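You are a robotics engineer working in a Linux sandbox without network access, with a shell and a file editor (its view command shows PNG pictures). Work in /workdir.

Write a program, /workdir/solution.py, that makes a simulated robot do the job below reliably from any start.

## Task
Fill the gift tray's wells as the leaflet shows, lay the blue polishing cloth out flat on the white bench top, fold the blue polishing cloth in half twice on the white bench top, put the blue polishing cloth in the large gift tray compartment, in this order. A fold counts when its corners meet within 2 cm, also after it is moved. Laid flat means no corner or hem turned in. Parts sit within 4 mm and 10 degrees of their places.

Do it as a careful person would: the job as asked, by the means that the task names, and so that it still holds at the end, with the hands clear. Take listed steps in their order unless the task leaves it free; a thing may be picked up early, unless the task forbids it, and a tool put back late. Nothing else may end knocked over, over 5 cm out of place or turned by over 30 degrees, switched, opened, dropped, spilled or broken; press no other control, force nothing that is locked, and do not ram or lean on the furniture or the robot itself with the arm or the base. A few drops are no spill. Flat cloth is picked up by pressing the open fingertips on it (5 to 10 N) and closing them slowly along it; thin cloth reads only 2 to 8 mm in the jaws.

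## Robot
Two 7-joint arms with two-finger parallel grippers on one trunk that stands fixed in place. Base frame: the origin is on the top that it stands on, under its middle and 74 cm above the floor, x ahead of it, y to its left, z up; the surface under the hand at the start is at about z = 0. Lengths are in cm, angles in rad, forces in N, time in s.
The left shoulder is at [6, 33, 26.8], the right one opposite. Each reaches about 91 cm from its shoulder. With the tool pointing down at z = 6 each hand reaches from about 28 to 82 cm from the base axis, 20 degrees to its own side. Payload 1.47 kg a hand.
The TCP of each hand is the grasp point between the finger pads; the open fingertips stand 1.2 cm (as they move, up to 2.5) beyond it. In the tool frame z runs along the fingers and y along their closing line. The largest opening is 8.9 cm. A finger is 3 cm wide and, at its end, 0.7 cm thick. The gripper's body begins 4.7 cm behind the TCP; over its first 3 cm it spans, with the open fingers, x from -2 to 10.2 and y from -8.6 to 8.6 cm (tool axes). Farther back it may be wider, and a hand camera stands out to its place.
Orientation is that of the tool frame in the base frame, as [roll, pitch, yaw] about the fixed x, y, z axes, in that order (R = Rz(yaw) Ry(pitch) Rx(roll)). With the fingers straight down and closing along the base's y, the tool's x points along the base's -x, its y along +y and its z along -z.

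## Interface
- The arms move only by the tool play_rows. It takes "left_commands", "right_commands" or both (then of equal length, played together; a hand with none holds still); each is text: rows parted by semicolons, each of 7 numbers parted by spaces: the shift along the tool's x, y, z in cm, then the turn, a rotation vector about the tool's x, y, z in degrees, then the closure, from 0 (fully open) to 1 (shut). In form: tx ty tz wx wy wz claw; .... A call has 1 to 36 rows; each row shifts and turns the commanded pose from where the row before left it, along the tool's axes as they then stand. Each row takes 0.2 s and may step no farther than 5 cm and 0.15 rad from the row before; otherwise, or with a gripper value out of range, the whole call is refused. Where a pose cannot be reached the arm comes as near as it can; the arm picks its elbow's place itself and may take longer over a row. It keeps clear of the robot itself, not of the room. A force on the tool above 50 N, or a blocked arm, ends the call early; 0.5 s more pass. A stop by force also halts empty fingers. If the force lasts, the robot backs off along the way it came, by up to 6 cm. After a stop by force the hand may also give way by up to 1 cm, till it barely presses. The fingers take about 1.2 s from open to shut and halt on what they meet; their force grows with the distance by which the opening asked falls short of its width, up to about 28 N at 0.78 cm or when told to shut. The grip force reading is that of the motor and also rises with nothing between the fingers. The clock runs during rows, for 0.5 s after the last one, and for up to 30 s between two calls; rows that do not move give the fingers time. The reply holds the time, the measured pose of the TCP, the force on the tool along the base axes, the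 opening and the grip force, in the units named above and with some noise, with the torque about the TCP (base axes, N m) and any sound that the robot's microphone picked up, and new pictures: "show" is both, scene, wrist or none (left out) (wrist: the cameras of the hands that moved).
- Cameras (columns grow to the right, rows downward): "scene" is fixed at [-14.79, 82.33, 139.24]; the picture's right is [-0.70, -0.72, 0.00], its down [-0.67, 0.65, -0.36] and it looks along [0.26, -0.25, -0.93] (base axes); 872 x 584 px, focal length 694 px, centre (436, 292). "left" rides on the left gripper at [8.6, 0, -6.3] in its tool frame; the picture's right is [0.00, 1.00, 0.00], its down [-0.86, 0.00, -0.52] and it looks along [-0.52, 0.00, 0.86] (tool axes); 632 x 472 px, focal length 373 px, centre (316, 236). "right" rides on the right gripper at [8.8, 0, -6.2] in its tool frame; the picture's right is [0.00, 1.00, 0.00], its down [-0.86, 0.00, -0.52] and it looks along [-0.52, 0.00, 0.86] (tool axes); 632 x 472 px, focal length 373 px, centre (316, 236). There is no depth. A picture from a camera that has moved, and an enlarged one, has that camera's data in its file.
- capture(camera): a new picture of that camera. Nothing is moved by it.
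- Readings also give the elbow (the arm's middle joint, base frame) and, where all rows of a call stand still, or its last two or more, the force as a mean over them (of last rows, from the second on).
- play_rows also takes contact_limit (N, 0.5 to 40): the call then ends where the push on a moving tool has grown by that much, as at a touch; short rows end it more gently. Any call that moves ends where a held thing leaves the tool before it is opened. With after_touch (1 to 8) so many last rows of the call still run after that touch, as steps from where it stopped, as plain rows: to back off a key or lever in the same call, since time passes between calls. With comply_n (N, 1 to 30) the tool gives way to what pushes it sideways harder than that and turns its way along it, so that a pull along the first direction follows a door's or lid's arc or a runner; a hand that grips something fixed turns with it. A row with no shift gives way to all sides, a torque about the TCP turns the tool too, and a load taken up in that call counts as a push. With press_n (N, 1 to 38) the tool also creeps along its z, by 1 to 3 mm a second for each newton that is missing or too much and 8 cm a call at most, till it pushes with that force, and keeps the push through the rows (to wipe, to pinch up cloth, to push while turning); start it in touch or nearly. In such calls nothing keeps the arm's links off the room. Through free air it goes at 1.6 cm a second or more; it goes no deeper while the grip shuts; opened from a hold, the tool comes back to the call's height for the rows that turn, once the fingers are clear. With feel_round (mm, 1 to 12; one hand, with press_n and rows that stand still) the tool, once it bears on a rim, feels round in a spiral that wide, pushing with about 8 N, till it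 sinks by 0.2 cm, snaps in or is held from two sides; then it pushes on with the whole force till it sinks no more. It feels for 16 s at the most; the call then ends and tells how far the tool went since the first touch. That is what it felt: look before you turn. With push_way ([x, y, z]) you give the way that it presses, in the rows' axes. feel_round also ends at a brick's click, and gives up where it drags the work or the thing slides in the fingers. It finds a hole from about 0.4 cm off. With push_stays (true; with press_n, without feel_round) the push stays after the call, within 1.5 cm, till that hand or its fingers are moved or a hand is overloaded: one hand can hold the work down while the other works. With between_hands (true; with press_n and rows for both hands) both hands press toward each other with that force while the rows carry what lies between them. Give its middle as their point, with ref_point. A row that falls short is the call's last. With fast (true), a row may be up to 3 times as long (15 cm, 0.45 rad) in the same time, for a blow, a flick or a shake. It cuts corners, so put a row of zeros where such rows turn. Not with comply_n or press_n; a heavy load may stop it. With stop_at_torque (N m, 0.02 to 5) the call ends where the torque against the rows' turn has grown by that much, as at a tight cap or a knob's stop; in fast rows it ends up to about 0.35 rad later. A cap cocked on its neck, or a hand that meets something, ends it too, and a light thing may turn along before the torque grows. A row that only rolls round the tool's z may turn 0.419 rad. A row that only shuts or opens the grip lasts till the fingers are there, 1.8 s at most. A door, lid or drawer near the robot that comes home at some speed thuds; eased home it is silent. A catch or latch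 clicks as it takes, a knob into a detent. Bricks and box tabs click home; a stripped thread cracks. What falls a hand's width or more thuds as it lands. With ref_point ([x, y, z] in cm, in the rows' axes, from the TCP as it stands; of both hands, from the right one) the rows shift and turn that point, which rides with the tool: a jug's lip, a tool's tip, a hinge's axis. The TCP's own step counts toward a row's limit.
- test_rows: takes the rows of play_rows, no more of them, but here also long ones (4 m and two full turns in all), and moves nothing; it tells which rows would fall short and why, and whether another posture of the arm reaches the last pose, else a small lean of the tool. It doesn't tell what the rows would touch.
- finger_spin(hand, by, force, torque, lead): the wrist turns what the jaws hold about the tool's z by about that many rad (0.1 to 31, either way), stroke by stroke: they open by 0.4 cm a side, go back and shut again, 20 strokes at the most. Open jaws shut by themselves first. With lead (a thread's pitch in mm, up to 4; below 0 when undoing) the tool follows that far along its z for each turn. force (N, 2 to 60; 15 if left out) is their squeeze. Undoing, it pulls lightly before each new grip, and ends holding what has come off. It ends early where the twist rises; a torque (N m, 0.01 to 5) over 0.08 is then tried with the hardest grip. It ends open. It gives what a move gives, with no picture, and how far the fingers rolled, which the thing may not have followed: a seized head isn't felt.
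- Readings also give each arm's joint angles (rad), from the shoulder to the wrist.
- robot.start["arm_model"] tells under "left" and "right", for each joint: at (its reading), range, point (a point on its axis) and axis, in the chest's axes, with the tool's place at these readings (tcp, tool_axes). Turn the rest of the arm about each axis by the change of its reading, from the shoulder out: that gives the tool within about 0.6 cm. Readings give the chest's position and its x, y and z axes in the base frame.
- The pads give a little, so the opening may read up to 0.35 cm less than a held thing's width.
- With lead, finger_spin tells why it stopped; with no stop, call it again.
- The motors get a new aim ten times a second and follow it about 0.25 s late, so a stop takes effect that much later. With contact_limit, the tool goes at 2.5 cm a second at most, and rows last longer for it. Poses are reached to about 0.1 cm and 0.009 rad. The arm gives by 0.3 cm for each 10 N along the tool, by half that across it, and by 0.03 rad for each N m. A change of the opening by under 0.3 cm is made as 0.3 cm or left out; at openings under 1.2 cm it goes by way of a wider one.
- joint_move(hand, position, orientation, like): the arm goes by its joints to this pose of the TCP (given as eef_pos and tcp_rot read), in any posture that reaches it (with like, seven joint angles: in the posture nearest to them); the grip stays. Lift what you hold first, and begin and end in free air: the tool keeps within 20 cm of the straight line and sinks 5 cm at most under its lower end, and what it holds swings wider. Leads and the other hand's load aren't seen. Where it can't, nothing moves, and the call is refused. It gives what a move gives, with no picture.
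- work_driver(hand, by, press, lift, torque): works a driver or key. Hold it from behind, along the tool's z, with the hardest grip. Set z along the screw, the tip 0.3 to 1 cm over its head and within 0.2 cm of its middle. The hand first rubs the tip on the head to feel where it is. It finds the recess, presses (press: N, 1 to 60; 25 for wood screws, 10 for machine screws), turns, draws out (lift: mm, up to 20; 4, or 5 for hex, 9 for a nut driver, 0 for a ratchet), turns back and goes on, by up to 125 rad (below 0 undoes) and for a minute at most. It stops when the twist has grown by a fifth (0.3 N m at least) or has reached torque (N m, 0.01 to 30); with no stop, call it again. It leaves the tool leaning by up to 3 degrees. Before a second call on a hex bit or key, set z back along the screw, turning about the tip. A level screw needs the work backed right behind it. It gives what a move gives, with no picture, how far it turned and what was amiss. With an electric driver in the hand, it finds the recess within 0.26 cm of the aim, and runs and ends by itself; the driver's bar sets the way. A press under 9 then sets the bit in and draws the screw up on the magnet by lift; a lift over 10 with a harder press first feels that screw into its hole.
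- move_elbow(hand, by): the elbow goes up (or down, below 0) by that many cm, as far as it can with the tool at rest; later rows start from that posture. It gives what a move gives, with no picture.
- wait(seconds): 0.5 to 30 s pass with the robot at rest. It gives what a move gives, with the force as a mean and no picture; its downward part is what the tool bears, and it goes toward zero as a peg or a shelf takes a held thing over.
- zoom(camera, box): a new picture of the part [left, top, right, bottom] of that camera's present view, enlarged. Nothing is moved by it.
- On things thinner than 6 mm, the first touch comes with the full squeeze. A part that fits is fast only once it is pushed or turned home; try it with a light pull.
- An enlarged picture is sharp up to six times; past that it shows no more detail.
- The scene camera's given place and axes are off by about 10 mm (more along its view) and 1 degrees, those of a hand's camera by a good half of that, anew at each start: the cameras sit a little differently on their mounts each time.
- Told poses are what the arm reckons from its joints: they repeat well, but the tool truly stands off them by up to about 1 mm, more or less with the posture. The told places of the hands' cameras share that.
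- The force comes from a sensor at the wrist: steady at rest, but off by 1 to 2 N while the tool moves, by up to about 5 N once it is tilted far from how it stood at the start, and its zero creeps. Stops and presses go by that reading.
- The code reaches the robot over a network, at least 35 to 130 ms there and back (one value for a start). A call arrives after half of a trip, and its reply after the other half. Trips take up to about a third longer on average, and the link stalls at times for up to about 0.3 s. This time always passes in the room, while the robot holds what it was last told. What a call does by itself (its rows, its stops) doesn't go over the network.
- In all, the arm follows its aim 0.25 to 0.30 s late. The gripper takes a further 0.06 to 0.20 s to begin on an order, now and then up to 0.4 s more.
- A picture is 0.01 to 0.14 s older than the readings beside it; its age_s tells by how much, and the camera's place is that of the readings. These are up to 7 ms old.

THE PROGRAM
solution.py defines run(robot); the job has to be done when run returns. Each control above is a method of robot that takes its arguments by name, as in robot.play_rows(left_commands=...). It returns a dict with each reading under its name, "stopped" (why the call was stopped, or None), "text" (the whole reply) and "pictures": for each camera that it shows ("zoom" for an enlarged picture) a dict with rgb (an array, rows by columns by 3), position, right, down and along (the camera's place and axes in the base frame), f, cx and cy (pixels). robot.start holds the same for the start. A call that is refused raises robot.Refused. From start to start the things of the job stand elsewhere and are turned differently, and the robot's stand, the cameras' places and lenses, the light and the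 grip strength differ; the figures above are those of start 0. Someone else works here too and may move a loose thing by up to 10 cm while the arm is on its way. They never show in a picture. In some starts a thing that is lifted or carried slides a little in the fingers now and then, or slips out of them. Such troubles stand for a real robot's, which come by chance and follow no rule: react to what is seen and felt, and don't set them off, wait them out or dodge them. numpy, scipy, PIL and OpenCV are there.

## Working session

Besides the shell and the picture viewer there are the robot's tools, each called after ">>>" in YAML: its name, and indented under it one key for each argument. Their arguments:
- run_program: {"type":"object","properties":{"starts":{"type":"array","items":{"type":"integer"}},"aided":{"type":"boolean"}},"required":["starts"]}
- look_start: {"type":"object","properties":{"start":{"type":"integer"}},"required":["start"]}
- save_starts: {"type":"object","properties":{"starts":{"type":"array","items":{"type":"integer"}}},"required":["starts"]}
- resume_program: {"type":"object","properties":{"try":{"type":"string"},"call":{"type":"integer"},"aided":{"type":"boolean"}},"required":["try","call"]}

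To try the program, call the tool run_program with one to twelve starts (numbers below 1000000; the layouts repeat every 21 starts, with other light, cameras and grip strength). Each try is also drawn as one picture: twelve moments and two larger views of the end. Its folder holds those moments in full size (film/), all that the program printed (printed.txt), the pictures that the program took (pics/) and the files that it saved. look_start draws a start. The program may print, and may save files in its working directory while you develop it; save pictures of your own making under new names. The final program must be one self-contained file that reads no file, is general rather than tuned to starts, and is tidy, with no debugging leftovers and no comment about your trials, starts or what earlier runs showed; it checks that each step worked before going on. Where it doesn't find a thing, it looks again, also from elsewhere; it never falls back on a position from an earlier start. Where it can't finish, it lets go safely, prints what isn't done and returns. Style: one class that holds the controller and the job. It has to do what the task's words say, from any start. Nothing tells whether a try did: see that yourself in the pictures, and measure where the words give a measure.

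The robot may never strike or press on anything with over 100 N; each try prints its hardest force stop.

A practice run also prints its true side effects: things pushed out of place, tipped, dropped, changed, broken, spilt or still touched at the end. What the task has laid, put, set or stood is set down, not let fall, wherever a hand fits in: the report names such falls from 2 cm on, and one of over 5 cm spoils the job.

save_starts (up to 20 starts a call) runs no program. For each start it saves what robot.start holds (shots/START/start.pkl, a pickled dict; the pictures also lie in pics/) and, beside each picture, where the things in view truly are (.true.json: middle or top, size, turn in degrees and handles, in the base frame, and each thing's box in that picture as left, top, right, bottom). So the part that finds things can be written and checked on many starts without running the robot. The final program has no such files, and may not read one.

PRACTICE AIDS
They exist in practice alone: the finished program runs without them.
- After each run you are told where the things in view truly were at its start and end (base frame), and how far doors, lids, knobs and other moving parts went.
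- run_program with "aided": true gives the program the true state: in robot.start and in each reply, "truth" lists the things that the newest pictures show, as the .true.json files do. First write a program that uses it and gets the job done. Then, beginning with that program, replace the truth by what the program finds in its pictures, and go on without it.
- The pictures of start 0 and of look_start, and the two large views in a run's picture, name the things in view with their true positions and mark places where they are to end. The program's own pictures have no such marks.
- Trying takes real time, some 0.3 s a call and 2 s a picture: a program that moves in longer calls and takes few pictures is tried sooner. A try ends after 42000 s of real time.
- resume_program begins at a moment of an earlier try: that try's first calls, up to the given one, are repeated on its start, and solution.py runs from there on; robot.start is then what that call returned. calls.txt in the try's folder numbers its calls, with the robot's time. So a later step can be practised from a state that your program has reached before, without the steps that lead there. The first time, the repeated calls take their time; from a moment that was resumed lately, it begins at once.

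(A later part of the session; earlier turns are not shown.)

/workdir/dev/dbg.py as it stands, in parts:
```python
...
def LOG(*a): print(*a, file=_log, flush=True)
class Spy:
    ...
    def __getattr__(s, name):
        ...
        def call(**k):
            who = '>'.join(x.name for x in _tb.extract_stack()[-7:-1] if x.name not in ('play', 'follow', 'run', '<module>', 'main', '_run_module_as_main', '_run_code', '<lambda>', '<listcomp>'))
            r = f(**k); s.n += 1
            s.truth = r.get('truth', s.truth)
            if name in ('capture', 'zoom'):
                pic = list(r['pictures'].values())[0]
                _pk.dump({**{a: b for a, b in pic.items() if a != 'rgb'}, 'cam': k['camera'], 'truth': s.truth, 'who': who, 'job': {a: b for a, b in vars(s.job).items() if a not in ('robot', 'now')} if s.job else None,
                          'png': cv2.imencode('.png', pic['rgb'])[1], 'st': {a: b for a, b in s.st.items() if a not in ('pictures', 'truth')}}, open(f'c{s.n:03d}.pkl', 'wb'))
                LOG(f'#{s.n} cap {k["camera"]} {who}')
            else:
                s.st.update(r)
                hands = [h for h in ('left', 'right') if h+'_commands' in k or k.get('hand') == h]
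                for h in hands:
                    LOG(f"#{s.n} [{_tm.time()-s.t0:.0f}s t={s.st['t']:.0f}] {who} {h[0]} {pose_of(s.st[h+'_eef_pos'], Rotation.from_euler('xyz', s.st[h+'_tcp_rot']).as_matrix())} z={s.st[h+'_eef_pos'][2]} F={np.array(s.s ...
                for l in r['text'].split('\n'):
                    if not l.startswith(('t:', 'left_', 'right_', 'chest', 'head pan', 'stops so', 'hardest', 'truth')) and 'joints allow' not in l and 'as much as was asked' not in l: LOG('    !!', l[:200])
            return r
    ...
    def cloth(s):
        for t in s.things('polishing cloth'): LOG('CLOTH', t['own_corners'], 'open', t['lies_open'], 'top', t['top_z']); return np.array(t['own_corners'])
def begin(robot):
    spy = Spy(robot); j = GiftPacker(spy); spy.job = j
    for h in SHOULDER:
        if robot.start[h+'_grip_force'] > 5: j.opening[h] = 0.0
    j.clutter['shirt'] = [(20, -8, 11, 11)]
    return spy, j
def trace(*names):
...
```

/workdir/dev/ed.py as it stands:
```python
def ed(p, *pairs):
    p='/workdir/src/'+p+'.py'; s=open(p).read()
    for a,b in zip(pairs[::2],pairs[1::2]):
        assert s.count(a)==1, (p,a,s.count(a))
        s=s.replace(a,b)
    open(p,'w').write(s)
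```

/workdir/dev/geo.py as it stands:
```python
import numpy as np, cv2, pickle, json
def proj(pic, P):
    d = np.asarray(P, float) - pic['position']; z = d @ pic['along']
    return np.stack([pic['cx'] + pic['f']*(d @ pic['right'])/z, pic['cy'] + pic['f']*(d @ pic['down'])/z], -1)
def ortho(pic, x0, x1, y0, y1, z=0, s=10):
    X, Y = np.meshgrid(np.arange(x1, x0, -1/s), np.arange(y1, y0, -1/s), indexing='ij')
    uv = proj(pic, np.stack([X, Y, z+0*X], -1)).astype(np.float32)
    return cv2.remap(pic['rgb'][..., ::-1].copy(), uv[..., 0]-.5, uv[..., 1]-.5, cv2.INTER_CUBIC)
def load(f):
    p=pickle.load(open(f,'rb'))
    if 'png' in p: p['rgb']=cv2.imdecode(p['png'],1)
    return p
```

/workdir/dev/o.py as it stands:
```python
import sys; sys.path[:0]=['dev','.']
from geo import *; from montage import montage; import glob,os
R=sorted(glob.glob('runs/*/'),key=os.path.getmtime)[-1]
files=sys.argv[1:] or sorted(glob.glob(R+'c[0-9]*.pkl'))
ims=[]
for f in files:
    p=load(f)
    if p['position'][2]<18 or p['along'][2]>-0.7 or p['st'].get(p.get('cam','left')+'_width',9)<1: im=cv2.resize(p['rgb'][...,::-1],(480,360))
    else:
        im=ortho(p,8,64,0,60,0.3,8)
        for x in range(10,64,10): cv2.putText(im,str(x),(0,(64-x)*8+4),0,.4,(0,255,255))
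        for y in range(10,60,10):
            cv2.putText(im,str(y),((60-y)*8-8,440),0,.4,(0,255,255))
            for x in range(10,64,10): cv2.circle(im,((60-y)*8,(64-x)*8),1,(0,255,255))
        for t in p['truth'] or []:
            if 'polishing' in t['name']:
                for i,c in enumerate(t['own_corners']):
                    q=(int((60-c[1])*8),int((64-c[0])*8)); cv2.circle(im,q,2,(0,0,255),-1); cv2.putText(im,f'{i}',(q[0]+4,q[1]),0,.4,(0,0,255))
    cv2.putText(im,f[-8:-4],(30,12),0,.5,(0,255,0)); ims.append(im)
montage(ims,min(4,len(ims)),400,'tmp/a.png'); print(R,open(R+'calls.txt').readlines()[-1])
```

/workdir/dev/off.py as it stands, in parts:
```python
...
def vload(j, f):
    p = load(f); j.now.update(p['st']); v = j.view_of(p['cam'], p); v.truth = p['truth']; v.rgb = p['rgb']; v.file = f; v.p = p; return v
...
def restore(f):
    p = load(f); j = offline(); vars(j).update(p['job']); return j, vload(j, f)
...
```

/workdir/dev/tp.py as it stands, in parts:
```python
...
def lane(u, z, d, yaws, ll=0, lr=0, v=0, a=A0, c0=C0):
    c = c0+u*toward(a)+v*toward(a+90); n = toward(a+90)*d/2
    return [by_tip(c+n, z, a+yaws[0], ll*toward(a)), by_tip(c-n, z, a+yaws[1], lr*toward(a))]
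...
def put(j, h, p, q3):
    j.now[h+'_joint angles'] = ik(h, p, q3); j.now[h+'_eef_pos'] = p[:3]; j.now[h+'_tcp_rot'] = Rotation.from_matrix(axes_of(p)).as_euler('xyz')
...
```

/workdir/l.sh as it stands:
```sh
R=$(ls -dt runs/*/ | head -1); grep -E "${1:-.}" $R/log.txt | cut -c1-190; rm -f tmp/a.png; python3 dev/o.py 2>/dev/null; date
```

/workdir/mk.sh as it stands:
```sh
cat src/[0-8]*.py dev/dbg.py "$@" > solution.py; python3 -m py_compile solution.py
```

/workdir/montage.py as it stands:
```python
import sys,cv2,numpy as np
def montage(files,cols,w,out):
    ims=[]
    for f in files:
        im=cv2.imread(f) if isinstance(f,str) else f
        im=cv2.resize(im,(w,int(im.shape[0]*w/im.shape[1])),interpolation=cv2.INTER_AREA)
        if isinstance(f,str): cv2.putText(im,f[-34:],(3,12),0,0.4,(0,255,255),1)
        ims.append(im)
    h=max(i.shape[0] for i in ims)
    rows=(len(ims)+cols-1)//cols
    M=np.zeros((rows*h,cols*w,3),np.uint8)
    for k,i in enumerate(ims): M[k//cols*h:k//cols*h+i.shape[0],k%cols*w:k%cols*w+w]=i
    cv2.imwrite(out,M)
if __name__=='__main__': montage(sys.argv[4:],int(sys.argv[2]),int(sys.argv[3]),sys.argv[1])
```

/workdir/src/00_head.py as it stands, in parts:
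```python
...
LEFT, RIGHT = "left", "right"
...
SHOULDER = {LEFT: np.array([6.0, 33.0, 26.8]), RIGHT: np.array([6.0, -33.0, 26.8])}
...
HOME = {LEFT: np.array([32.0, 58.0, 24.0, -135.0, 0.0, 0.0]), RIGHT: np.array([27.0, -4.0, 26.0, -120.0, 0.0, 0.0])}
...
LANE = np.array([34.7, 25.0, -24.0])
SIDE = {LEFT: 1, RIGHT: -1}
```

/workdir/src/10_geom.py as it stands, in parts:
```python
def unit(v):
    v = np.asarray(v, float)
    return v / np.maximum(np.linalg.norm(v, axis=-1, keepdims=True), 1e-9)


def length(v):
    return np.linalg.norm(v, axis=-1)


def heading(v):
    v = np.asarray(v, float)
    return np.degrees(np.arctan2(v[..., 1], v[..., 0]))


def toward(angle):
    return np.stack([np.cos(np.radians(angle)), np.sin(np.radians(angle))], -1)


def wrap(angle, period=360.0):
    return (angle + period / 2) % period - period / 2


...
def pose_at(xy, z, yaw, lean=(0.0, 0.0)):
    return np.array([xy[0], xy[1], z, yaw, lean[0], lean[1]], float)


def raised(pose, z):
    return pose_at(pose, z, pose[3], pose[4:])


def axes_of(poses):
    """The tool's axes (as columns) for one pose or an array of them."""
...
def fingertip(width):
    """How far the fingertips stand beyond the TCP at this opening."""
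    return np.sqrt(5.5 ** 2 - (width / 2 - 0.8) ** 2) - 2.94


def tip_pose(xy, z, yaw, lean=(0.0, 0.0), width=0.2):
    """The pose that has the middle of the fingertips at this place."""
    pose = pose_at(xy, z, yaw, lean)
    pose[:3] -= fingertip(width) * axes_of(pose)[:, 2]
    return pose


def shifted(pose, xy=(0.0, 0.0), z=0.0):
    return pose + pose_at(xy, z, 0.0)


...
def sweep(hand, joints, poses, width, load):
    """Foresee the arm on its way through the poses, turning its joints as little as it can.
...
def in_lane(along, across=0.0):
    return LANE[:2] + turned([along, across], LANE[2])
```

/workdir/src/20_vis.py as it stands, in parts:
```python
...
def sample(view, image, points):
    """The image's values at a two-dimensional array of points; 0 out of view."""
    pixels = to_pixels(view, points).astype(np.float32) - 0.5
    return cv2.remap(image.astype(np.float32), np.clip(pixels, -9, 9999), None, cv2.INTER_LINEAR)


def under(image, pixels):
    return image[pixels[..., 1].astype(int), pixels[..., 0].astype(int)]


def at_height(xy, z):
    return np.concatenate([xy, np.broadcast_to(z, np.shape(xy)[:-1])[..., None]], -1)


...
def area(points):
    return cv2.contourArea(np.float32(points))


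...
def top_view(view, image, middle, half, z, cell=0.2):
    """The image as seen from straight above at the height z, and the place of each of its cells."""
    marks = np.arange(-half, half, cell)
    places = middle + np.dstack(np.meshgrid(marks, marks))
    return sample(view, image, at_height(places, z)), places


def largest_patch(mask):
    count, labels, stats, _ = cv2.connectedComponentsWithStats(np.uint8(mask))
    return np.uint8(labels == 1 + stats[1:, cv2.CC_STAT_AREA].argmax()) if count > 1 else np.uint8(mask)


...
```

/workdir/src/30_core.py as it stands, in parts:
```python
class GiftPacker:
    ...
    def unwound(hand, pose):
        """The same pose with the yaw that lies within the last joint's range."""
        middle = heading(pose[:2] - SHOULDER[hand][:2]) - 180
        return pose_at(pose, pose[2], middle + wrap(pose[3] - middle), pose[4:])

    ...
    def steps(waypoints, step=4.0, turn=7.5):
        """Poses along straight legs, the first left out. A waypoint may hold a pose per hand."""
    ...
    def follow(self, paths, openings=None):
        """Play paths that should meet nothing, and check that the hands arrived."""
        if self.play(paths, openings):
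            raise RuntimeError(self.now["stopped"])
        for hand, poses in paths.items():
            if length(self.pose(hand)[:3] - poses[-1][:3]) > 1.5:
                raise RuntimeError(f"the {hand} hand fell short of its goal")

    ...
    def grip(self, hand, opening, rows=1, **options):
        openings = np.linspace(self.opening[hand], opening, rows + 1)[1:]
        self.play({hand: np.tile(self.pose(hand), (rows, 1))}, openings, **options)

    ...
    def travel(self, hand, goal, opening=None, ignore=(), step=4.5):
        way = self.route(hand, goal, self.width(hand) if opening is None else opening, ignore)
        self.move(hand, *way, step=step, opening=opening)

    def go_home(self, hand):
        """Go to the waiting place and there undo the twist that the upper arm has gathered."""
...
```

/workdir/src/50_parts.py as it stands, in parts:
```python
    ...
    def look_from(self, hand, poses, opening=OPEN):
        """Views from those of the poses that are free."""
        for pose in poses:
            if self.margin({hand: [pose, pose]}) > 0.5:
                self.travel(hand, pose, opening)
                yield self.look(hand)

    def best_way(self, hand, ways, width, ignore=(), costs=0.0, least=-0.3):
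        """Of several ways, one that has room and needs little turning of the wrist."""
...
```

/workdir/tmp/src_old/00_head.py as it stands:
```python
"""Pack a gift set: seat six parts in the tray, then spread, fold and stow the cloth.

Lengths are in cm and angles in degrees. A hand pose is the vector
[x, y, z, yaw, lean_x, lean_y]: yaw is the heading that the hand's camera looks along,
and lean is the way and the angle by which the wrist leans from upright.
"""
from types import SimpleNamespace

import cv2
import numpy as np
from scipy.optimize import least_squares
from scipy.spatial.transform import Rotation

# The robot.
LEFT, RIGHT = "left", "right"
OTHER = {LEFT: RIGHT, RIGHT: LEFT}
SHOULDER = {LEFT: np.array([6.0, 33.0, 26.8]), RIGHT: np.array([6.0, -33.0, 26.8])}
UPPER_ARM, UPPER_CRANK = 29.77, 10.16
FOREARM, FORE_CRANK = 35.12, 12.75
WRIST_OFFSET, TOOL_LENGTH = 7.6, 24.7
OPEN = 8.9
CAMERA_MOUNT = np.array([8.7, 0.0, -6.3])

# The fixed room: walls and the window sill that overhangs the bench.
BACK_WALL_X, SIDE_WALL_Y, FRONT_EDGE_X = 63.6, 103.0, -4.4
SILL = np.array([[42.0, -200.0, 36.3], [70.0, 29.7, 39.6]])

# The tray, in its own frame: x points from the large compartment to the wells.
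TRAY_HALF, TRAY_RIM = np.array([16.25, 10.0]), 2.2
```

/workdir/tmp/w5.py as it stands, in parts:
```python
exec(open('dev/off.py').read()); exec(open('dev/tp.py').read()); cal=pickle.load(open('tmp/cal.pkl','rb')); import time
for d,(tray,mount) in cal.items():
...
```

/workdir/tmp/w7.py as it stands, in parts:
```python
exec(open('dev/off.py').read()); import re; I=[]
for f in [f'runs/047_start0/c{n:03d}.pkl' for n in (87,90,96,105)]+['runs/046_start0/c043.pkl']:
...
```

```bash
cd /workdir && cat >> src/00_head.py <<'E'
LOOKOUTS = {LEFT: [[31, 37, 42, -90, 0, -16], [31, 22, 42, -90, 0, -16], [24, 62, 40, -90, 0, -16], [8, 72, 40, -90, 0, 0]],
            RIGHT: [[25, 16, 28, -180, 0, 0], [22, 8, 28, -220, -10, -10]]}
E
cat >> src/20_vis.py <<'E'


def cloth_cells(view):
    """Cell by cell of the bench: 1 where the view shows blue, -1 where it shows none, else 0."""
    return top_view(view, np.sign(view.blue - 0.15) * view.clear, [30.0, 42.0], 54, 0.3, 0.12)


def shape_of(mask, places):
    """A patch of cloth as it lies: its outline, its area and points all over it."""
    contour = max(cv2.findContours(mask, cv2.RETR_EXTERNAL, cv2.CHAIN_APPROX_NONE)[0], key=len)
    outline, points = under(places, contour[:, 0]), places[mask > 0]
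    return SimpleNamespace(outline=outline, points=points, middle=points.mean(0), area=area(outline))


def tip_of(cloth, reach):
    """The outline's point of greatest reach, and the heading from there into the cloth."""
    xy = cloth.outline[reach.argmax()]
    near = cloth.points[length(cloth.points - xy) < 5.0]
    return SimpleNamespace(xy=xy, inward=heading(near.mean(0) - xy))


def corners_of(cloth, about=LANE[2]):
    """The cloth's four outermost tips: far left, far right, near right, near left."""
    turn = about + wrap(cv2.minAreaRect(np.float32(cloth.outline))[2] - about, 90)
    return [tip_of(cloth, cloth.outline @ toward(turn + angle)) for angle in (45, -45, -135, 135)]
E
cat > src/60_cloth.py <<'E'

    # ------------------------------------------------------------------ handling cloth

    def see_cloth(self, hand=LEFT):
        """The cloth's shape, from as many views as it takes to see all round it."""
        known = 0
        for view in self.look_from(hand, np.array(LOOKOUTS[hand], float)):
            cells, places = cloth_cells(view)
            known = np.where(known == 0, np.sign(cells), known)
            mask = largest_patch(cv2.morphologyEx(np.uint8(known > 0), cv2.MORPH_OPEN, np.ones((3, 3))))
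            unseen = (cv2.dilate(mask, np.ones((9, 9))) > 0) & cv2.erode(np.uint8(known == 0), np.ones((3, 3)))
            if mask.sum() > 3000 and (hand == RIGHT or not unseen.any()):
                return shape_of(mask, places)
        raise RuntimeError("the cloth wasn't found")

    def tips(self, hand):
        """The hand's pose, with the place of its shut fingertips for that of the TCP."""
        pose = self.pose(hand)
        return np.r_[pose[:3] + fingertip(0.2) * axes_of(pose)[:, 2], pose[3:]]

    def steer(self, hands, waypoints, step=2.5, opening=None):
        """Lead the fingertips through waypoints (one per hand in each), leaning the wrists as the room demands."""
        def rated(tips):
            poses = [[tip_pose(tip, tip[2], tip[3], tip[4:]) for tip in pair] for pair in tips]
            paths = dict(zip(hands, self.steps([np.array([*map(self.pose, hands)]), *np.array(poses)], step).swapaxes(0, 1)))
            margins = self.margins(paths)
            return SimpleNamespace(tips=tips, paths=paths, lack=(np.maximum(0.4 - margins, 0) ** 2).sum(), least=margins.min())

        best, random = rated(np.array(waypoints)), np.random.default_rng(0)
        airborne = np.argwhere(best.tips[..., 2] > 1.5)
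        for _ in range(400 if len(airborne) else 0):
            if best.lack < 0.3:
                break
            tips = best.tips.copy()
            tips[(*random.choice(airborne), slice(4, 6))] += random.normal(0, 6, 2)
            option = rated(tips)
            if option.lack < 0.98 * best.lack:
                best = option
        if best.least < -0.8:
            raise RuntimeError("no room to move the cloth")
        self.follow(best.paths, opening)

    def touch_down(self, choices, opening, hover=4.5):
        """Set each hand's open fingertips on the cloth, at the best of its choices of [x, y, yaw, cost]."""
        ways = {}
        for hand, options in choices.items():
            leans = [(0, 0), (-12, 0), (-22, 4)]
            lows = [self.unwound(hand, tip_pose(option, 1.2, option[2], width=opening)) for option in options]
            plans = [[tip_pose(low, hover, low[3], lean, opening), low] for low in lows for lean in leans]
            ways[hand] = self.best_way(hand, plans, opening, costs=np.repeat(np.array(options)[:, 3], len(leans)), least=-0.7)
            self.travel(hand, ways[hand][0], opening)
        self.play({hand: np.linspace(*way, int(1.6 * hover))[1:] for hand, way in ways.items()}, contact_limit=4)
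        self.play({hand: np.linspace(way[1], shifted(way[1], z=-1.8), 7) for hand, way in ways.items()}, contact_limit=3)

    def work_jaws(self, inwards, openings, force):
        """Open or shut the jaws while they press on the cloth; each hand's inner finger stays where it is."""
        paths = {}
        for hand, inward in inwards.items():
            narrowing = self.opening[hand] - np.r_[self.opening[hand], openings[:-1]]
            paths[hand] = self.pose(hand) + np.outer(narrowing / 2, pose_at(toward(inward), 0, 0))
        self.play(paths, openings, press_n=force)

    def pinch(self, inwards):
        """Gather up the cloth under the open fingertips. If a hand gets none, all let go again."""
        opening = self.opening[next(iter(inwards))]
        self.work_jaws(inwards, np.r_[opening, opening, np.arange(opening, 1.1, -0.4), 0, 0, 0], 8)
        if min(map(self.width, inwards)) > 0.12:
            return True
        self.unpinch(inwards, opening)
        return False

    def unpinch(self, inwards, opening):
        """Spread the pinched cloth out again and lift the hands off it."""
        self.play({hand: np.linspace(self.pose(hand), raised(self.pose(hand), 2.0), 5)[1:] for hand in inwards}, contact_limit=3)
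        self.work_jaws(inwards, np.r_[0, 0, np.linspace(0, opening, 5), opening], 4)
        self.lift_off(inwards)

    def lift_off(self, hands, opening=None):
        self.steer(hands, [[raised(self.tips(hand), max(5.0, self.tips(hand)[2])) for hand in hands]], opening=opening)

    def pinch_tips(self, tips, yaws, depth=5.5, opening=4.6, hover=4.5):
        """Pinch a tip of the cloth with each hand, at about these yaws, the inner finger this deep in."""
        def choices(tip, wish):
            xy = tip.xy + (depth - opening / 2) * toward(tip.inward)
            return [[*xy, yaw, abs(wrap(yaw - wish)) / 90] for yaw in (tip.inward - 90, tip.inward + 90)]

        self.touch_down({hand: choices(tips[hand], yaws[hand]) for hand in tips}, opening, hover)
        return self.pinch({hand: tip.inward for hand, tip in tips.items()})

    # ------------------------------------------------------------------ spreading the cloth

    @staticmethod
    def abreast(along, z, apart, yaws, across=0.0, leans=((0, 0), (0, 0))):
        """Fingertip poses for both hands, side by side in the lane."""
        return [pose_at(in_lane(along, across + side * apart / 2), z, yaw, lean) for side, yaw, lean in zip((1, -1), yaws, leans)]

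    def hands_apart(self):
        return length(self.tips(LEFT)[:3] - self.tips(RIGHT)[:3])

    def stretch(self, most):
        """Draw the hands apart until the cloth is taut, this far at most. Gives how far apart to keep them."""
        way = unit(self.tips(LEFT)[:2] - self.tips(RIGHT)[:2])
        gains = np.arange(0.0, (most - self.hands_apart()) / 2, 0.2)
        paths = {hand: [shifted(self.pose(hand), SIDE[hand] * gain * way) for gain in gains] for hand in SIDE}
        taut = len(gains) > 1 and self.play(paths, contact_limit=2.0)
        return self.hands_apart() - 1.5 * taut

    def draw_out(self, cloth):
        """Let the cloth hang from one tip and lay it out lengthwise, so that a corner trails behind."""
        tips = [tip_of(cloth, cloth.outline @ toward(angle)) for angle in range(0, 360, 30)]
        tip = max(tips, key=lambda tip: length(tip.xy - cloth.middle) - 3 * max(0, abs(length(tip.xy - SHOULDER[LEFT][:2]) - 33) - 7))
        if not self.pinch_tips({LEFT: tip}, {LEFT: -150}, hover=7.5):
            raise RuntimeError("the cloth couldn't be pinched")
        start = self.tips(LEFT)
        self.steer([LEFT], [[raised(start, 9)], [pose_at((31, 37), 38, -180)], [pose_at((31, 15), 38, -180)]], 3.5)
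        self.steer([LEFT], [[pose_at((31, y), z, -180)] for y, z in [(15, 33), (44, 4), (49, 1)]])

    def lay_away(self, most, end):
        """Let the cloth hang from both hands and lay it down the lane, so that its lowest corners trail."""
        yaws = [self.pose(hand)[3] + wrap(LANE[2] - 90 - self.pose(hand)[3], 180) for hand in SIDE]
        apart = np.clip(self.hands_apart(), 19.0, most)
        self.steer(SIDE, [[raised(self.tips(hand), 4.0) for hand in SIDE], self.abreast(-3, 15, apart, yaws), self.abreast(-13, 29, apart, yaws)])
        apart = self.stretch(most)
        aside, back = min(0.0, 11 - apart / 2), [(-22, 4)] * 2
        self.steer(SIDE, [self.abreast(-13, 27, apart, yaws), self.abreast(0, 15, apart, yaws, aside),
                          self.abreast(end - 4, 3, apart, yaws, aside, back), self.abreast(end, 1, apart, yaws, aside, back)])

    def take_trailing_corner(self, hand, reach):
        for _ in range(3):
            cloth = self.see_cloth(hand)
            if self.pinch_tips({hand: tip_of(cloth, reach(cloth.outline))}, {hand: LANE[2] - 90}):
                return
        raise RuntimeError("a corner of the cloth couldn't be pinched")

    def open_out(self, cloth):
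        """Find two neighbouring corners by letting the cloth hang, and lay it out from them."""
        self.draw_out(cloth)
        self.take_trailing_corner(RIGHT, lambda outline: length(outline - self.tips(LEFT)[:2]))
        self.lay_away(30.0, 14.0)
        self.grip(LEFT, 3.5)
        self.lift_off([LEFT])
        self.take_trailing_corner(LEFT, lambda outline: -outline @ toward(LANE[2]))
        self.lay_away(21.0, 17.0)
        for hand in SIDE:
            self.grip(hand, 3.5)
        self.lift_off(SIDE)

    def lay_anew(self, left, right, end):
        """Lift the cloth by two corners at the near (-1) or far (1) end and lay it from the other end."""
        yaws = LANE[2] - 90 + 45 * end * np.array([1, -1])
        if not self.pinch_tips({LEFT: left, RIGHT: right}, dict(zip(SIDE, yaws))):
            return
        apart = np.clip(self.hands_apart(), 17.0, 20.0)
        under_sill = [(-20, 22), (-52, 0)]
        if end < 0:
            rise = [self.abreast(-3, 6, apart, yaws), self.abreast(3, 20, apart, yaws, 2, [(-8, 10), (-22, 0)]),
                    self.abreast(16, 25, apart, yaws, 4, under_sill)]
        else:
            rise = [self.abreast(4, 4, apart, yaws), self.abreast(-4, 20, apart, yaws), self.abreast(-16, 27, apart, yaws)]
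        self.steer(SIDE, rise)
        apart = self.stretch(20.2)
        if end < 0:
            fall = [self.abreast(16, 23, apart, yaws, 4, under_sill), self.abreast(9, 19, apart, yaws, 3, [(-10, 14), (-32, 0)])]
        else:
            fall = [self.abreast(-16, 23, apart, yaws), self.abreast(-9, 19, apart, yaws)]
        self.steer(SIDE, fall + [self.abreast(end * along, z, apart, yaws) for along, z in [(2, 9), (9, 2), (12, 0.6)]])
        self.unpinch({hand: yaw - 90 * end * SIDE[hand] for hand, yaw in zip(SIDE, yaws)}, 4.6)

    def stand_back(self):
        for hand in (RIGHT, LEFT):
            self.go_home(hand)
E
cat > dev/st.py <<'E'
import sys,glob,pickle
p=pickle.load(open(sorted(glob.glob(f'/workdir/runs/{sys.argv[1]}/c*.pkl'))[-1],'rb'))['job']
open('/workdir/dev/state.py','w').write('STATE = _pk.loads(%r)\n'%pickle.dumps({k:p[k] for k in ('mount','white','tray','leaflet','clutter','filled')})+'''def resume(robot):
    s, j = begin(robot); vars(j).update(STATE); j.clutter.pop('cloth', None); return s, j
''')
E
python3 dev/st.py 051_start2
python3 - <<'E'
p='/workdir/dev/dbg.py'; s=open(p).read()
s=s.replace("""LOG(f'#{s.n} cap {k["camera"]} {who}')""","""LOG(f'#{s.n} cap {k["camera"]} {who}')
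                if 'see_cloth' in who: s.cloth()""")
open(p,'w').write(s)
E
cat > dev/e28.py <<'E'
@guarded
def run(robot):
    s, j = resume(robot); trace('stretch', 'pinch')
    j.open_out(j.see_cloth()); j.stand_back()
    c = corners_of(j.see_cloth()); j.lay_anew(c[3], c[2], -1); j.stand_back()
    c = corners_of(j.see_cloth()); j.lay_anew(c[0], c[1], 1); j.stand_back()
    j.see_cloth()
E
cat > dev/fake.py <<'E'
class Fake:
    """kinematic stand-in"""
    def __init__(s,j): s.j=j
def fake(j):
    import time
    t=[time.time()]
    def play(paths,openings=None,**o):
        m=j.margins({h:np.array(p) for h,p in paths.items()}).min()
        for h,p in paths.items():
            p=np.array(p); st=np.vstack([j.pose(h),p]); A=axes_of(st)
            assert length(np.diff(st[:,:3],axis=0)).max()<5 and Rotation.from_matrix(A[:-1].transpose(0,2,1)@A[1:]).magnitude().max()<0.15
            if openings is not None: j.opening[h]=np.ravel(openings)[-1]; j.now[h+'_width']=max(0.3,j.opening[h])
            p[-1,2]=max(p[-1,2],2.5*-axes_of(p[-1])[2,2])
            j.now[h+'_joint angles']=sweep(h,j.now[h+'_joint angles'],p,1,[]).joints; j.now[h+'_eef_pos']=p[-1,:3]; j.now[h+'_tcp_rot']=Rotation.from_matrix(axes_of(p[-1])).as_euler('xyz')
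        import traceback
        print('%.0fs'%(time.time()-t[0]),'>'.join(x.name for x in traceback.extract_stack()[-5:-1] if x.name not in('<module>','follow','move'))[-40:],'m=%.1f'%m,*[np.round(j.pose(h)).astype(int) for h in paths]); t[0]=time.time(); return False
    j.play=play
E
cat > tmp/x.py <<'E'
exec(open('dev/off.py').read()); exec(open('dev/tp.py').read()); exec(open('dev/fake.py').read())
j,v=restore(sorted(glob.glob('runs/051_start2/c*.pkl'))[-1]); v=vload(j,'runs/051_start2/c010.pkl' if glob.glob('runs/051_start2/c010.pkl') else 'runs/051_start2/c009.pkl'); j.leaflet=np.array([42,62.2,2.]); del j.clutter['cloth']
for h in SIDE: put(j,h,HOME[h],0)
fake(j); cells,places=cloth_cells(v); heap=shape_of(largest_patch(cells>0),places)
def poly(pts):
    m=np.zeros(cells.shape,np.uint8); cv2.fillPoly(m,[np.int32((np.array(pts)-places[0,0])/0.12)],1); return shape_of(m,places)
L=in_lane; seq=[poly([(31,15),(38,25),(31,52),(24,25)]),poly([L(15,14),L(15,-20),L(-6,0)])]
def see(h=LEFT):
    j.travel(h,np.array(LOOKOUTS[h][0],float),8.9); return seq.pop(0) if seq else None
j.see_cloth=see; j.travel(LEFT,np.array(LOOKOUTS[LEFT][0],float))
j.open_out(heap)
for end in (-1,1):
    for h in SIDE: put(j,h,HOME[h],0)
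    see(); o=5 if end<0 else -2; c=corners_of(poly([L(14+o,14),L(14+o,-14),L(o-14,-14),L(o-14,14)])); j.lay_anew(*((c[3],c[2]) if end<0 else c[:2]),end)
E
python3 tmp/x.py
```

```text
0s travel m=6.0 [ 31  37  42 -90   0 -16]
0s touch_down>travel m=1.9 [  23   50   10 -170    0    0]
0s open_out>draw_out>pinch_tips>touch_down m=1.2 [  23   50    4 -170    0    0]
0s open_out>draw_out>pinch_tips>touch_down m=1.2 [  23   50    3 -170    0    0]
0s draw_out>pinch_tips>pinch>work_jaws m=0.7 [  23   48    3 -170    0    0]
0s open_out>draw_out>steer m=0.8 [  31   15   41 -180    0    0]
0s open_out>draw_out>steer m=0.6 [  31   49    4 -180    0    0]
0s see>travel m=5.7 [  25   16   28 -180    0    0]
0s touch_down>travel m=5.2 [  31   18    7 -180    0    0]
0s ke_trailing_corner>pinch_tips>touch_down m=5.4 [  31   18    4 -180    0    0]
0s ke_trailing_corner>pinch_tips>touch_down m=6.1 [  31   18    2 -180    0    0]
0s ailing_corner>pinch_tips>pinch>work_jaws m=6.2 [  31   20    2 -180    0    0]
0s open_out>lay_away>steer m=3.5 [  29   43   32 -114    0    0] [  17   17   32 -114    0    0]
0s open_out>lay_away>stretch m=5.8 [  29   44   32 -114    0    0] [  17   17   32 -114    0    0]
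0s open_out>lay_away>steer m=-0.0 [  51   30    3 -114  -22    4] [  39    2    3 -114  -22    4]
0s open_out>grip m=1.0 [  51   30    3 -114  -22    4]
0s open_out>lift_off>steer m=0.7 [  51   30    7 -114  -25    6]
0s see>travel m=1.1 [ 31  37  42 -90   0 -16]
0s touch_down>travel m=1.9 [  32   26    7 -119    0    0]
0s ke_trailing_corner>pinch_tips>touch_down m=2.6 [  32   26    4 -119    0    0]
0s ke_trailing_corner>pinch_tips>touch_down m=2.5 [  32   26    2 -119    0    0]
0s ailing_corner>pinch_tips>pinch>work_jaws m=2.6 [  34   25    2 -119    0    0]
0s open_out>lay_away>steer m=2.0 [  27   40   32 -114    0    0] [  19   21   32 -114    0    0]
0s open_out>lay_away>steer m=-0.1 [  54   28    3 -114  -22    4] [  45    9    3 -114  -22    4]
0s open_out>grip m=2.8 [  54   28    3 -114  -22    4]
0s open_out>grip m=-0.1 [  45    9    3 -114  -22    4]
0s open_out>lift_off>steer m=0.1 [  54   28    7 -114  -20   10] [  45    9    7 -114  -27    0]
0s see>travel m=6.0 [ 31  37  42 -90   0 -16]
0s touch_down>travel m=2.9 [  33   38    7 -159    0    0]
0s touch_down>travel m=6.1 [ 24  17   7 -69   0   0]
0s lay_anew>pinch_tips>touch_down m=2.7 [  33   38    4 -159    0    0] [ 24  17   4 -69   0   0]
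0s lay_anew>pinch_tips>touch_down m=2.2 [  33   38    2 -159    0    0] [ 24  17   2 -69   0   0]
0s lay_anew>pinch_tips>pinch>work_jaws m=2.2 [  34   36    2 -159    0    0] [ 26  18   2 -69   0   0]
0s lay_anew>steer m=0.4 [  54   32   27 -159  -20   22] [ 45  13  27 -69 -52   0]
0s lay_anew>steer m=0.4 [  28   39    3 -159    0    0] [ 20  21   3 -69   0   0]
0s lay_anew>unpinch m=0.6 [  28   39    2 -159    0    0] [ 20  21   2 -69   0   0]
0s lay_anew>unpinch>work_jaws m=0.5 [  27   41    2 -159    0    0] [ 22  22   2 -69   0   0]
0s unpinch>lift_off>steer m=0.4 [  27   41    8 -159    0    0] [ 22  22   8 -69   0   0]
0s see>travel m=6.0 [ 31  37  42 -90   0 -16]
0s touch_down>travel m=1.9 [ 47  32   7 -69 -22   4]
0s touch_down>travel m=3.1 [  38   10    7 -159  -12    0]
0s lay_anew>pinch_tips>touch_down m=0.2 [ 48  32   4 -69   0   0] [  39   10    4 -159    0    0]
0s lay_anew>pinch_tips>touch_down m=-0.5 [ 48  32   2 -69   0   0] [  39   10    2 -159    0    0]
0s lay_anew>pinch_tips>pinch>work_jaws m=-0.2 [ 46  31   2 -69   0   0] [  38   12    2 -159    0    0]
0s lay_anew>steer m=0.8 [ 24  41  30 -69   0   0] [  16   22   30 -159    0    0]
0s lay_anew>steer m=-0.1 [ 50  29   3 -69   0   0] [  42   11    3 -159    0    0]
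0s lay_anew>unpinch m=0.1 [ 50  29   2 -69   0   0] [  42   11    2 -159    0    0]
0s lay_anew>unpinch>work_jaws m=0.3 [ 52  30   2 -69   0   0] [  41   13    2 -159    0    0]
0s unpinch>lift_off>steer m=0.4 [ 51  30   7 -69 -28   4] [  40   12    7 -159  -13  -18]
```

```bash
cd /workdir && sed -i 's/yaw - 90 \* end \* SIDE\[hand\]/yaw - 90 * end/' src/60_cloth.py && sh mk.sh dev/state.py dev/e28.py; cat > dev/cv.py <<'E'
import sys
exec(open('/workdir/dev/off.py').read())
def ortho(f,box=(8,63,-3,57),s=5.4):
    j,v=restore(f); X,Y=np.meshgrid(np.arange(box[1],box[0],-1/s),np.arange(box[3],box[2],-1/s),indexing='ij')
    im=sample(v,v.rgb[...,::-1],at_height(np.dstack([X,Y]),0.3)); im=(255*(im/255)**0.75).astype(np.uint8); lab=f.split('/')[-2][9:]+':'+f[-7:-4]
    for t in v.truth or []:
        if 'polishing' in t['name']:
            lab+=' %s'%t['lies_open']
            for i,c in enumerate(t['own_corners']): cv2.circle(im,(int((box[3]-c[1])*s),int((box[1]-c[0])*s)),3,[(0,0,255),(0,255,0),(255,0,255),(0,255,255)][i],1)
    cv2.putText(im,lab,(3,16),0,0.55,(0,0,255),2); return im
def files(run,who='see_cloth'):
    return [f for f in sorted(glob.glob(f'/workdir/runs/{run}*/c*.pkl')) if who in pickle.load(open(f,'rb'))['who']]
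if __name__=='__main__':
    F=files(sys.argv[1]); F=eval('F['+(sys.argv[2] if len(sys.argv)>2 else ':')+']'); n=int(sys.argv[3]) if len(sys.argv)>3 else 4
    montage([ortho(f) for f in F],n,min(324,1400//n),'/workdir/tmp/a.png')
E
```

```text
(no output)
```

>>> resume_program:
  try: "051_start2"
  call: 160
  aided: true

```text
start 2: the program ran to its end; ended at 263 s after 16 calls; force stops 0; side effects: polishing cloth is still touched; picture: runs/052_start2/film.png
truly, at the start (base frame, cm): gift tray middle [16.7, 78.7, 1.1], turned -90.0 degrees; napkin ring middle [36.5, 51.2, 1.4], turned -115.0 degrees; thimble middle [41.9, 33.0, 1.4], turned -81.0 degrees; napkin ring middle [31.8, 61.0, 1.4], turned -109.0 degrees; pill pot middle [33.7, 41.7, 1.6], turned -77.0 degrees; polish phial middle [24.8, 63.9, 2.6], turned -66.0 degrees; brooch mount middle [17.0, 93.6, 1.3], turned -89.0 degrees; blue polishing cloth middle [19.5, 44.7, 1.6], its own corners [[13.6, 49.4, 0.1], [9.6, 43.4, 1.0], [29.2, 41.0, 0.1], [22.7, 53.4, 0.1]], 26% lying open; white bench top top [29.6, 19.2, 0.0], turned -90.0 degrees; large gift tray compartment top [10.5, 78.7, 0.4], turned -90.0 degrees; yellow t-shirt middle [19.9, -7.1, 3.2], its own corners (two of the hem, then the upper outer ends) [[12.0, -7.5, 0.1], [19.2, -6.7, 0.1], [24.8, -16.9, 0.1], [14.4, 0.6, 0.1]], the middle of its top edge [28.3, -9.3, 0.5], 20% lying open
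truly, at the end (base frame, cm): gift tray middle [16.7, 78.7, 1.1], turned -90.0 degrees; napkin ring middle [23.3, 72.2, 1.9], turned -145.0 degrees; thimble middle [23.3, 78.7, 1.9], turned -96.0 degrees; napkin ring middle [23.3, 85.1, 1.9], turned -123.0 degrees; pill pot middle [29.4, 85.2, 2.1], turned -123.0 degrees; polish phial middle [29.4, 78.6, 3.1], turned -66.0 degrees; brooch mount middle [29.4, 72.3, 1.8], turned -90.0 degrees; blue polishing cloth middle [30.2, 38.2, 0.9], its own corners [[37.3, 30.1, 0.1], [23.3, 26.4, 0.0], [41.4, 35.1, 0.1], [30.4, 50.3, 0.2]], 40% lying open; white bench top top [29.6, 19.2, 0.0], turned -90.0 degrees; large gift tray compartment top [10.5, 78.7, 0.4], turned -90.0 degrees; leaflet middle [51.7, 72.5, 13.3], turned -93.0 degrees; yellow t-shirt middle [19.9, -7.1, 3.2], its own corners (two of the hem, then the upper outer ends) [[12.0, -7.5, 0.1], [19.2, -6.7, 0.1], [24.8, -16.9, 0.1], [14.4, 0.6, 0.1]], the middle of its top edge [28.3, -9.3, 0.5], 20% lying open
FAIL RuntimeError('no room to move the cloth')
```

```bash
cd /workdir && sh l.sh 'CLOTH|   =|!!|Error' | grep -v "push on the"; python3 dev/cv.py 052
```

```text
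CLOTH [[13.6, 49.4, 0.1], [9.6, 43.4, 1.0], [29.2, 41.0, 0.1], [22.7, 53.4, 0.1]] open 0.26 top 6.1
   = pinch True 
CLOTH [[37.3, 30.1, 0.1], [21.2, 22.0, 0.1], [41.4, 35.0, 0.1], [30.4, 50.3, 0.2]] open 0.43 top 4.1
   = pinch True 
    raise RuntimeError("no room to move the cloth")
RuntimeError: no room to move the cloth
runs/052_start2/ 176 263.4 s play_rows

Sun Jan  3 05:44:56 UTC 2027
```

View /workdir/tmp/a.png

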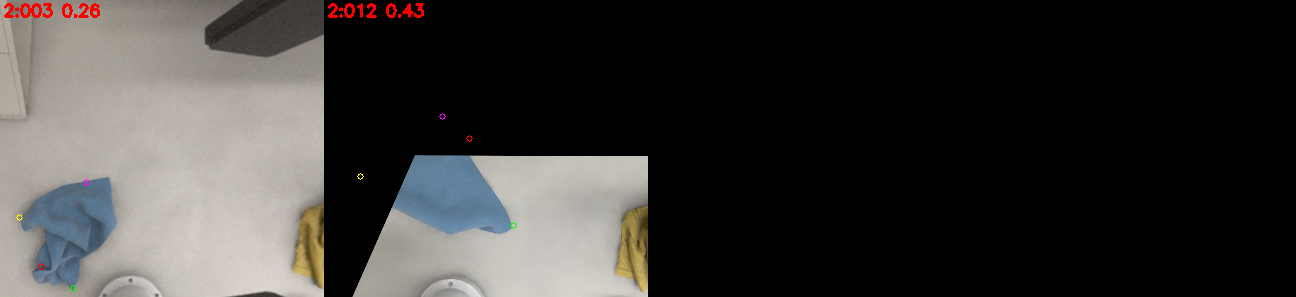

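```bash
cd /workdir && cat > l.sh <<'E'
R=$(ls -dt runs/${2:-}*/ | head -1); grep -E "${1:-.}" $R/log.txt | sed -E 's/ z=[^ ]* F=/ F=/; s/M=.* w=/w=/; s/ t=[0-9]+\]/]/; s/[a-z_>]*>([a-z_]+>[a-z_]+>[a-z_]+ )/\1/; s/([0-9]\.[0-9])[0-9]([] ])/\1\2/g' | tr -s ' ' | cut -c1-170; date
E
sed -i 's/w={s.st\[h+._width.\]} g/w={s.st[h+"_width"]},g/' dev/dbg.py; grep -c ',g=' dev/dbg.py; sh l.sh '^#'
```

```text
1
#1 [2s] look_from>travel>move l [ 31.0 37.2 42.0 -89.8 0.1 -15.8] F=[-0.6 0.3 0.1] w=8.8 g=0.1 q3,7=0.5,1.0
#3 cap left see_cloth>look_from>look
#4 [7s] touch_down>travel>move l [ 23.2 49.8 9.9 -175.1 -0.1 0.0] F=[-0.4 0.4 0.2] w=4.6 g=0.0 q3,7=-0.2,-0.6
#5 [14s] draw_out>pinch_tips>touch_down l [ 23.1 49.8 3.5 -175.1 -0.1 0.0] F=[-0.4 -0.2 0.2] w=4.6 g=0.2 q3,7=-0.2,-0.6
#6 [22s] draw_out>pinch_tips>touch_down l [ 23.0 49.8 2.5 -174.7 0.1 -0.1] F=[-0.3 0.2 1.1] w=4.6 g=0.2 q3,7=-0.2,-0.6
#7 [44s] g>pinch>work_jaws l [ 23.3 47.6 2.6 -174.7 -0.0 -0.3] F=[-0.7 1.9 6.7] w=0.3 g=4.3 q3,7=-0.1,-0.5
#8 [70s] open_out>draw_out>steer l [ 31.1 15.0 40.2 179.9 0.4 0.0] F=[ 0. 0. -0.2] w=0.3 g=4.0 q3,7=0.6,0.2
#9 [103s] open_out>draw_out>steer l [ 30.9 49.0 3.4 180. -0.1 0.3] F=[-0.3 0. 0.2] w=0.3 g=3.4 q3,7=0.3,-0.6
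#10 [118s] look_from>travel>move r [ 25.0 16.0 27.9 179.7 0.1 0.3] F=[0. 0.1 0.3] w=8.8 g=0.1 q3,7=0.3,1.2
#12 cap right open_out>take_trailing_corner>see_cloth>look_from>look
#13 [138s] touch_down>travel>move r [ 22.5 25.4 7.0 151.2 -0.1 -0.3] F=[0.5 0.6 0.6] w=4.5 g=0.1 q3,7=0.2,1.9
#14 [150s] take_trailing_corner>pinch_tips>touch_down r [ 22.2 25.0 3.3 151.4 0.0 0.0] F=[0.1 0.2 0.2] w=4.5 g=0.1 q3,7=0.2,1.9
#15 [163s] take_trailing_corner>pinch_tips>touch_down r [ 22.4 25.3 2.4 151.4 0.1 0.0] F=[0. 0.4 1. ] w=4.5 g=0.3 q3,7=0.2,1.9
#16 [189s] g>pinch>work_jaws r [ 23.5 27.4 2.5 151.2 0.2 -0.1] F=[-0.8 -1.5 8.1] w=0.2 g=5.7 q3,7=0.2,1.9
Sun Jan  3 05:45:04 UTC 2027
```

```bash
cd /workdir && python3 - <<'E'
exec(open('dev/ed.py').read())
ed('00_head','[[25, 16, 28, -180, 0, 0], [22, 8, 28, -220, -10, -10]]','[[29, 23, 28, -90, 0, -10], [29, 12, 26, -255, 0, 0]]')
ed('60_cloth','[self.pose(hand)[3] + wrap(LANE[2] - 90 - self.pose(hand)[3], 180) for hand in SIDE]','[LANE[2] - 90] * 2')
E
sh mk.sh dev/state.py dev/e28.py; sed -i 's/glob.glob(f.\/workdir\/runs\/{run}\*\/c\*.pkl.)/glob.glob(f"\/workdir\/runs\/{run}*\/c*.pkl")/' dev/cv.py; sed -i "s/and 'joints allow' not in l/and 'joints allow' not in l and 'push on the' not in l/" dev/dbg.py; grep '!!' runs/052*/log.txt | head -3
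```

```text
(no output)
```

>>> resume_program:
  try: "051_start2"
  call: 160
  aided: true

```text
start 2: the program ran to its end; ended at 291 s after 30 calls; force stops 0; side effects: polishing cloth is still touched; picture: runs/053_start2/film.png
truly, at the start (base frame, cm): gift tray middle [16.7, 78.7, 1.1], turned -90.0 degrees; napkin ring middle [36.5, 51.2, 1.4], turned -115.0 degrees; thimble middle [41.9, 33.0, 1.4], turned -81.0 degrees; napkin ring middle [31.8, 61.0, 1.4], turned -109.0 degrees; pill pot middle [33.7, 41.7, 1.6], turned -77.0 degrees; polish phial middle [24.8, 63.9, 2.6], turned -66.0 degrees; brooch mount middle [17.0, 93.6, 1.3], turned -89.0 degrees; blue polishing cloth middle [19.5, 44.7, 1.6], its own corners [[13.6, 49.4, 0.1], [9.6, 43.4, 1.0], [29.2, 41.0, 0.1], [22.7, 53.4, 0.1]], 26% lying open; white bench top top [29.6, 19.2, 0.0], turned -90.0 degrees; large gift tray compartment top [10.5, 78.7, 0.4], turned -90.0 degrees; yellow t-shirt middle [19.9, -7.1, 3.2], its own corners (two of the hem, then the upper outer ends) [[12.0, -7.5, 0.1], [19.2, -6.7, 0.1], [24.8, -16.9, 0.1], [14.4, 0.6, 0.1]], the middle of its top edge [28.3, -9.3, 0.5], 20% lying open
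truly, at the end (base frame, cm): gift tray middle [16.7, 78.7, 1.1], turned -90.0 degrees; napkin ring middle [23.3, 72.2, 1.9], turned -145.0 degrees; thimble middle [23.3, 78.7, 1.9], turned -96.0 degrees; napkin ring middle [23.3, 85.1, 1.9], turned -123.0 degrees; pill pot middle [29.4, 85.2, 2.1], turned -123.0 degrees; polish phial middle [29.4, 78.6, 3.1], turned -66.0 degrees; brooch mount middle [29.4, 72.3, 1.8], turned -90.0 degrees; blue polishing cloth middle [45.7, 21.0, 1.3], its own corners [[35.2, 27.7, 0.1], [43.5, 8.2, 0.8], [45.9, 22.1, 0.1], [48.3, 29.9, 0.5]], 39% lying open; white bench top top [29.6, 19.2, 0.0], turned -90.0 degrees; large gift tray compartment top [10.5, 78.7, 0.4], turned -90.0 degrees; yellow t-shirt middle [19.9, -7.1, 3.2], its own corners (two of the hem, then the upper outer ends) [[12.0, -7.5, 0.1], [19.2, -6.7, 0.1], [24.8, -16.9, 0.1], [14.4, 0.6, 0.1]], the middle of its top edge [28.3, -9.3, 0.5], 20% lying open
FAIL RuntimeError("the cloth wasn't found")
```

```bash
cd /workdir && sh l.sh 'CLOTH|   =|!!|Error|stretch'; python3 dev/cv.py 053
```

```text
CLOTH [[13.6, 49.4, 0.1], [9.6, 43.4, 1.0], [29.2, 41.0, 0.1], [22.7, 53.4, 0.1]] open 0.2 top 6.1
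 = pinch True 
CLOTH [[37.0, 30.1, 0.2], [23.3, 24.7, 0.8], [40.6, 39.8, 0.1], [30.2, 49.9, 0.1]] open 0.3 top 5.2
 = pinch True 
#18 [255s] lay_away>g>stretch l [ 27.9 41.8 31.4 -114.2 -0.0 -0.0] F=[-1.1 -1.6 0.3] w=0.32,g=20.7 q3,7=0.2,0.5
#18 [255s] lay_away>g>stretch r [ 17.7 18.8 31. -114.2 0.2 0.4] F=[0.6 2. 0.1] w=0.36,g=6.1 q3,7=0.3,0.2
 = stretch 23.6 
CLOTH [[35.2, 27.7, 0.1], [43.5, 8.2, 0.8], [45.9, 22.1, 0.1], [48.3, 29.9, 0.5]] open 0.3 top 4.0
CLOTH [[35.2, 27.7, 0.1], [43.5, 8.2, 0.8], [45.9, 22.1, 0.1], [48.3, 29.9, 0.5]] open 0.3 top 4.0
CLOTH [[35.2, 27.7, 0.1], [43.5, 8.2, 0.8], [45.9, 22.1, 0.1], [48.3, 29.9, 0.5]] open 0.3 top 4.0
 raise RuntimeError("the cloth wasn't found")
RuntimeError: the cloth wasn't found
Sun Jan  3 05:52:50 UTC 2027
```

View /workdir/tmp/a.png

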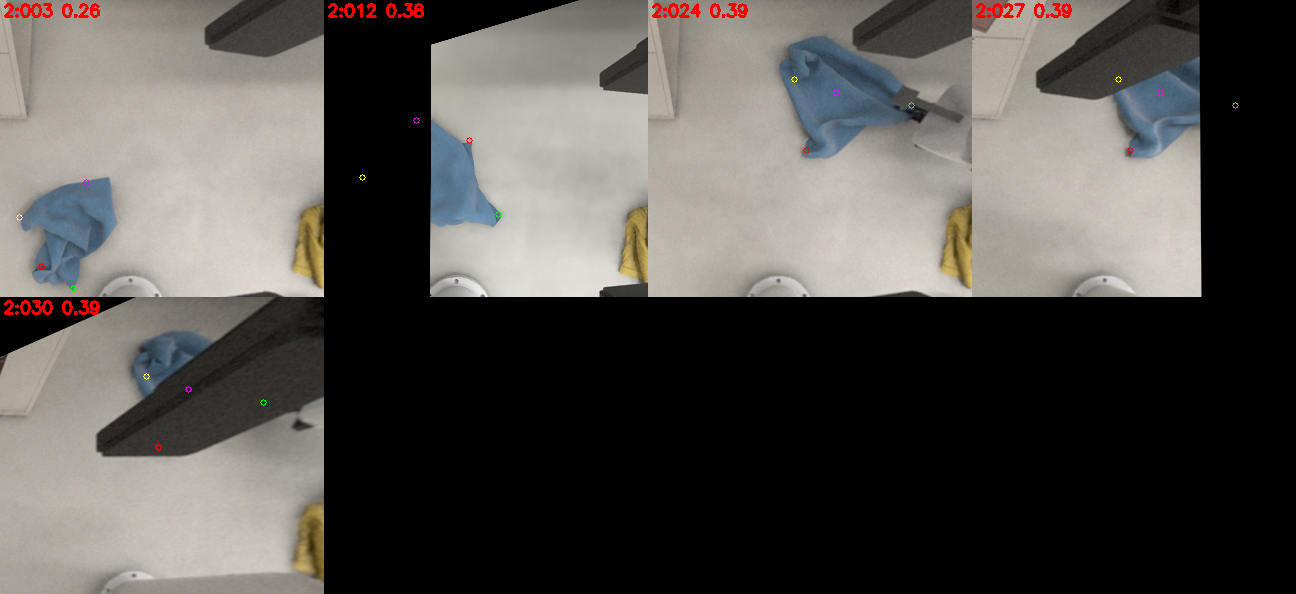

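```bash
cd /workdir && python3 - <<'E'
exec(open('dev/ed.py').read())
ed('00_head','[[31, 37, 42, -90, 0, -16], [31, 22, 42, -90, 0, -16],','[[32, 22, 44, -114, -9, -19], [41, 38, 44, -114, -7, -15],')
ed('60_cloth','''    def see_cloth(self, hand=LEFT):
        """The cloth's shape, from as many views as it takes to see all round it."""
        known = 0
''','''    def see_cloth(self, hand=LEFT, whole=True):
        """The cloth's shape, from as many views as it takes to see some or the whole of it."""
        known, cloth = 0, None
''','''            if mask.sum() > 3000 and (hand == RIGHT or not unseen.any()):
                return shape_of(mask, places)
        raise RuntimeError("the cloth wasn't found")
''','''            cloth = shape_of(mask, places) if mask.sum() > 3000 else None
            if cloth and not (whole and unseen.any()):
                break
        if cloth is None:
            raise RuntimeError("the cloth wasn't found")
        return cloth
''','self.see_cloth(hand)','self.see_cloth(hand, whole=False)','self.lay_away(30.0, 14.0)','self.lay_away(30.0, 11.0)')
E
cat > dev/e28.py <<'E'
@guarded
def run(robot):
    s, j = resume(robot); trace('stretch', 'pinch'); j.opening[RIGHT] = 0
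    j.take_trailing_corner(LEFT, lambda outline: -outline @ toward(LANE[2]))
    j.lay_away(21.0, 17.0)
    for hand in SIDE: j.grip(hand, 3.5)
    j.lift_off(SIDE); j.stand_back()
    c = corners_of(j.see_cloth()); j.lay_anew(c[3], c[2], -1); j.stand_back()
    c = corners_of(j.see_cloth()); j.lay_anew(c[0], c[1], 1); j.stand_back()
    j.see_cloth()
E
sed -i 's/s\/(\[0-9\]\\.\[0-9\])\[0-9\](\[\] \])\/\\1\\2\/g/\/^#\/s\/([0-9]\\.[0-9])[0-9]([] ])\/\\1\\2\/g/' l.sh; sh mk.sh dev/state.py dev/e28.py
```

```text
(no output)
```

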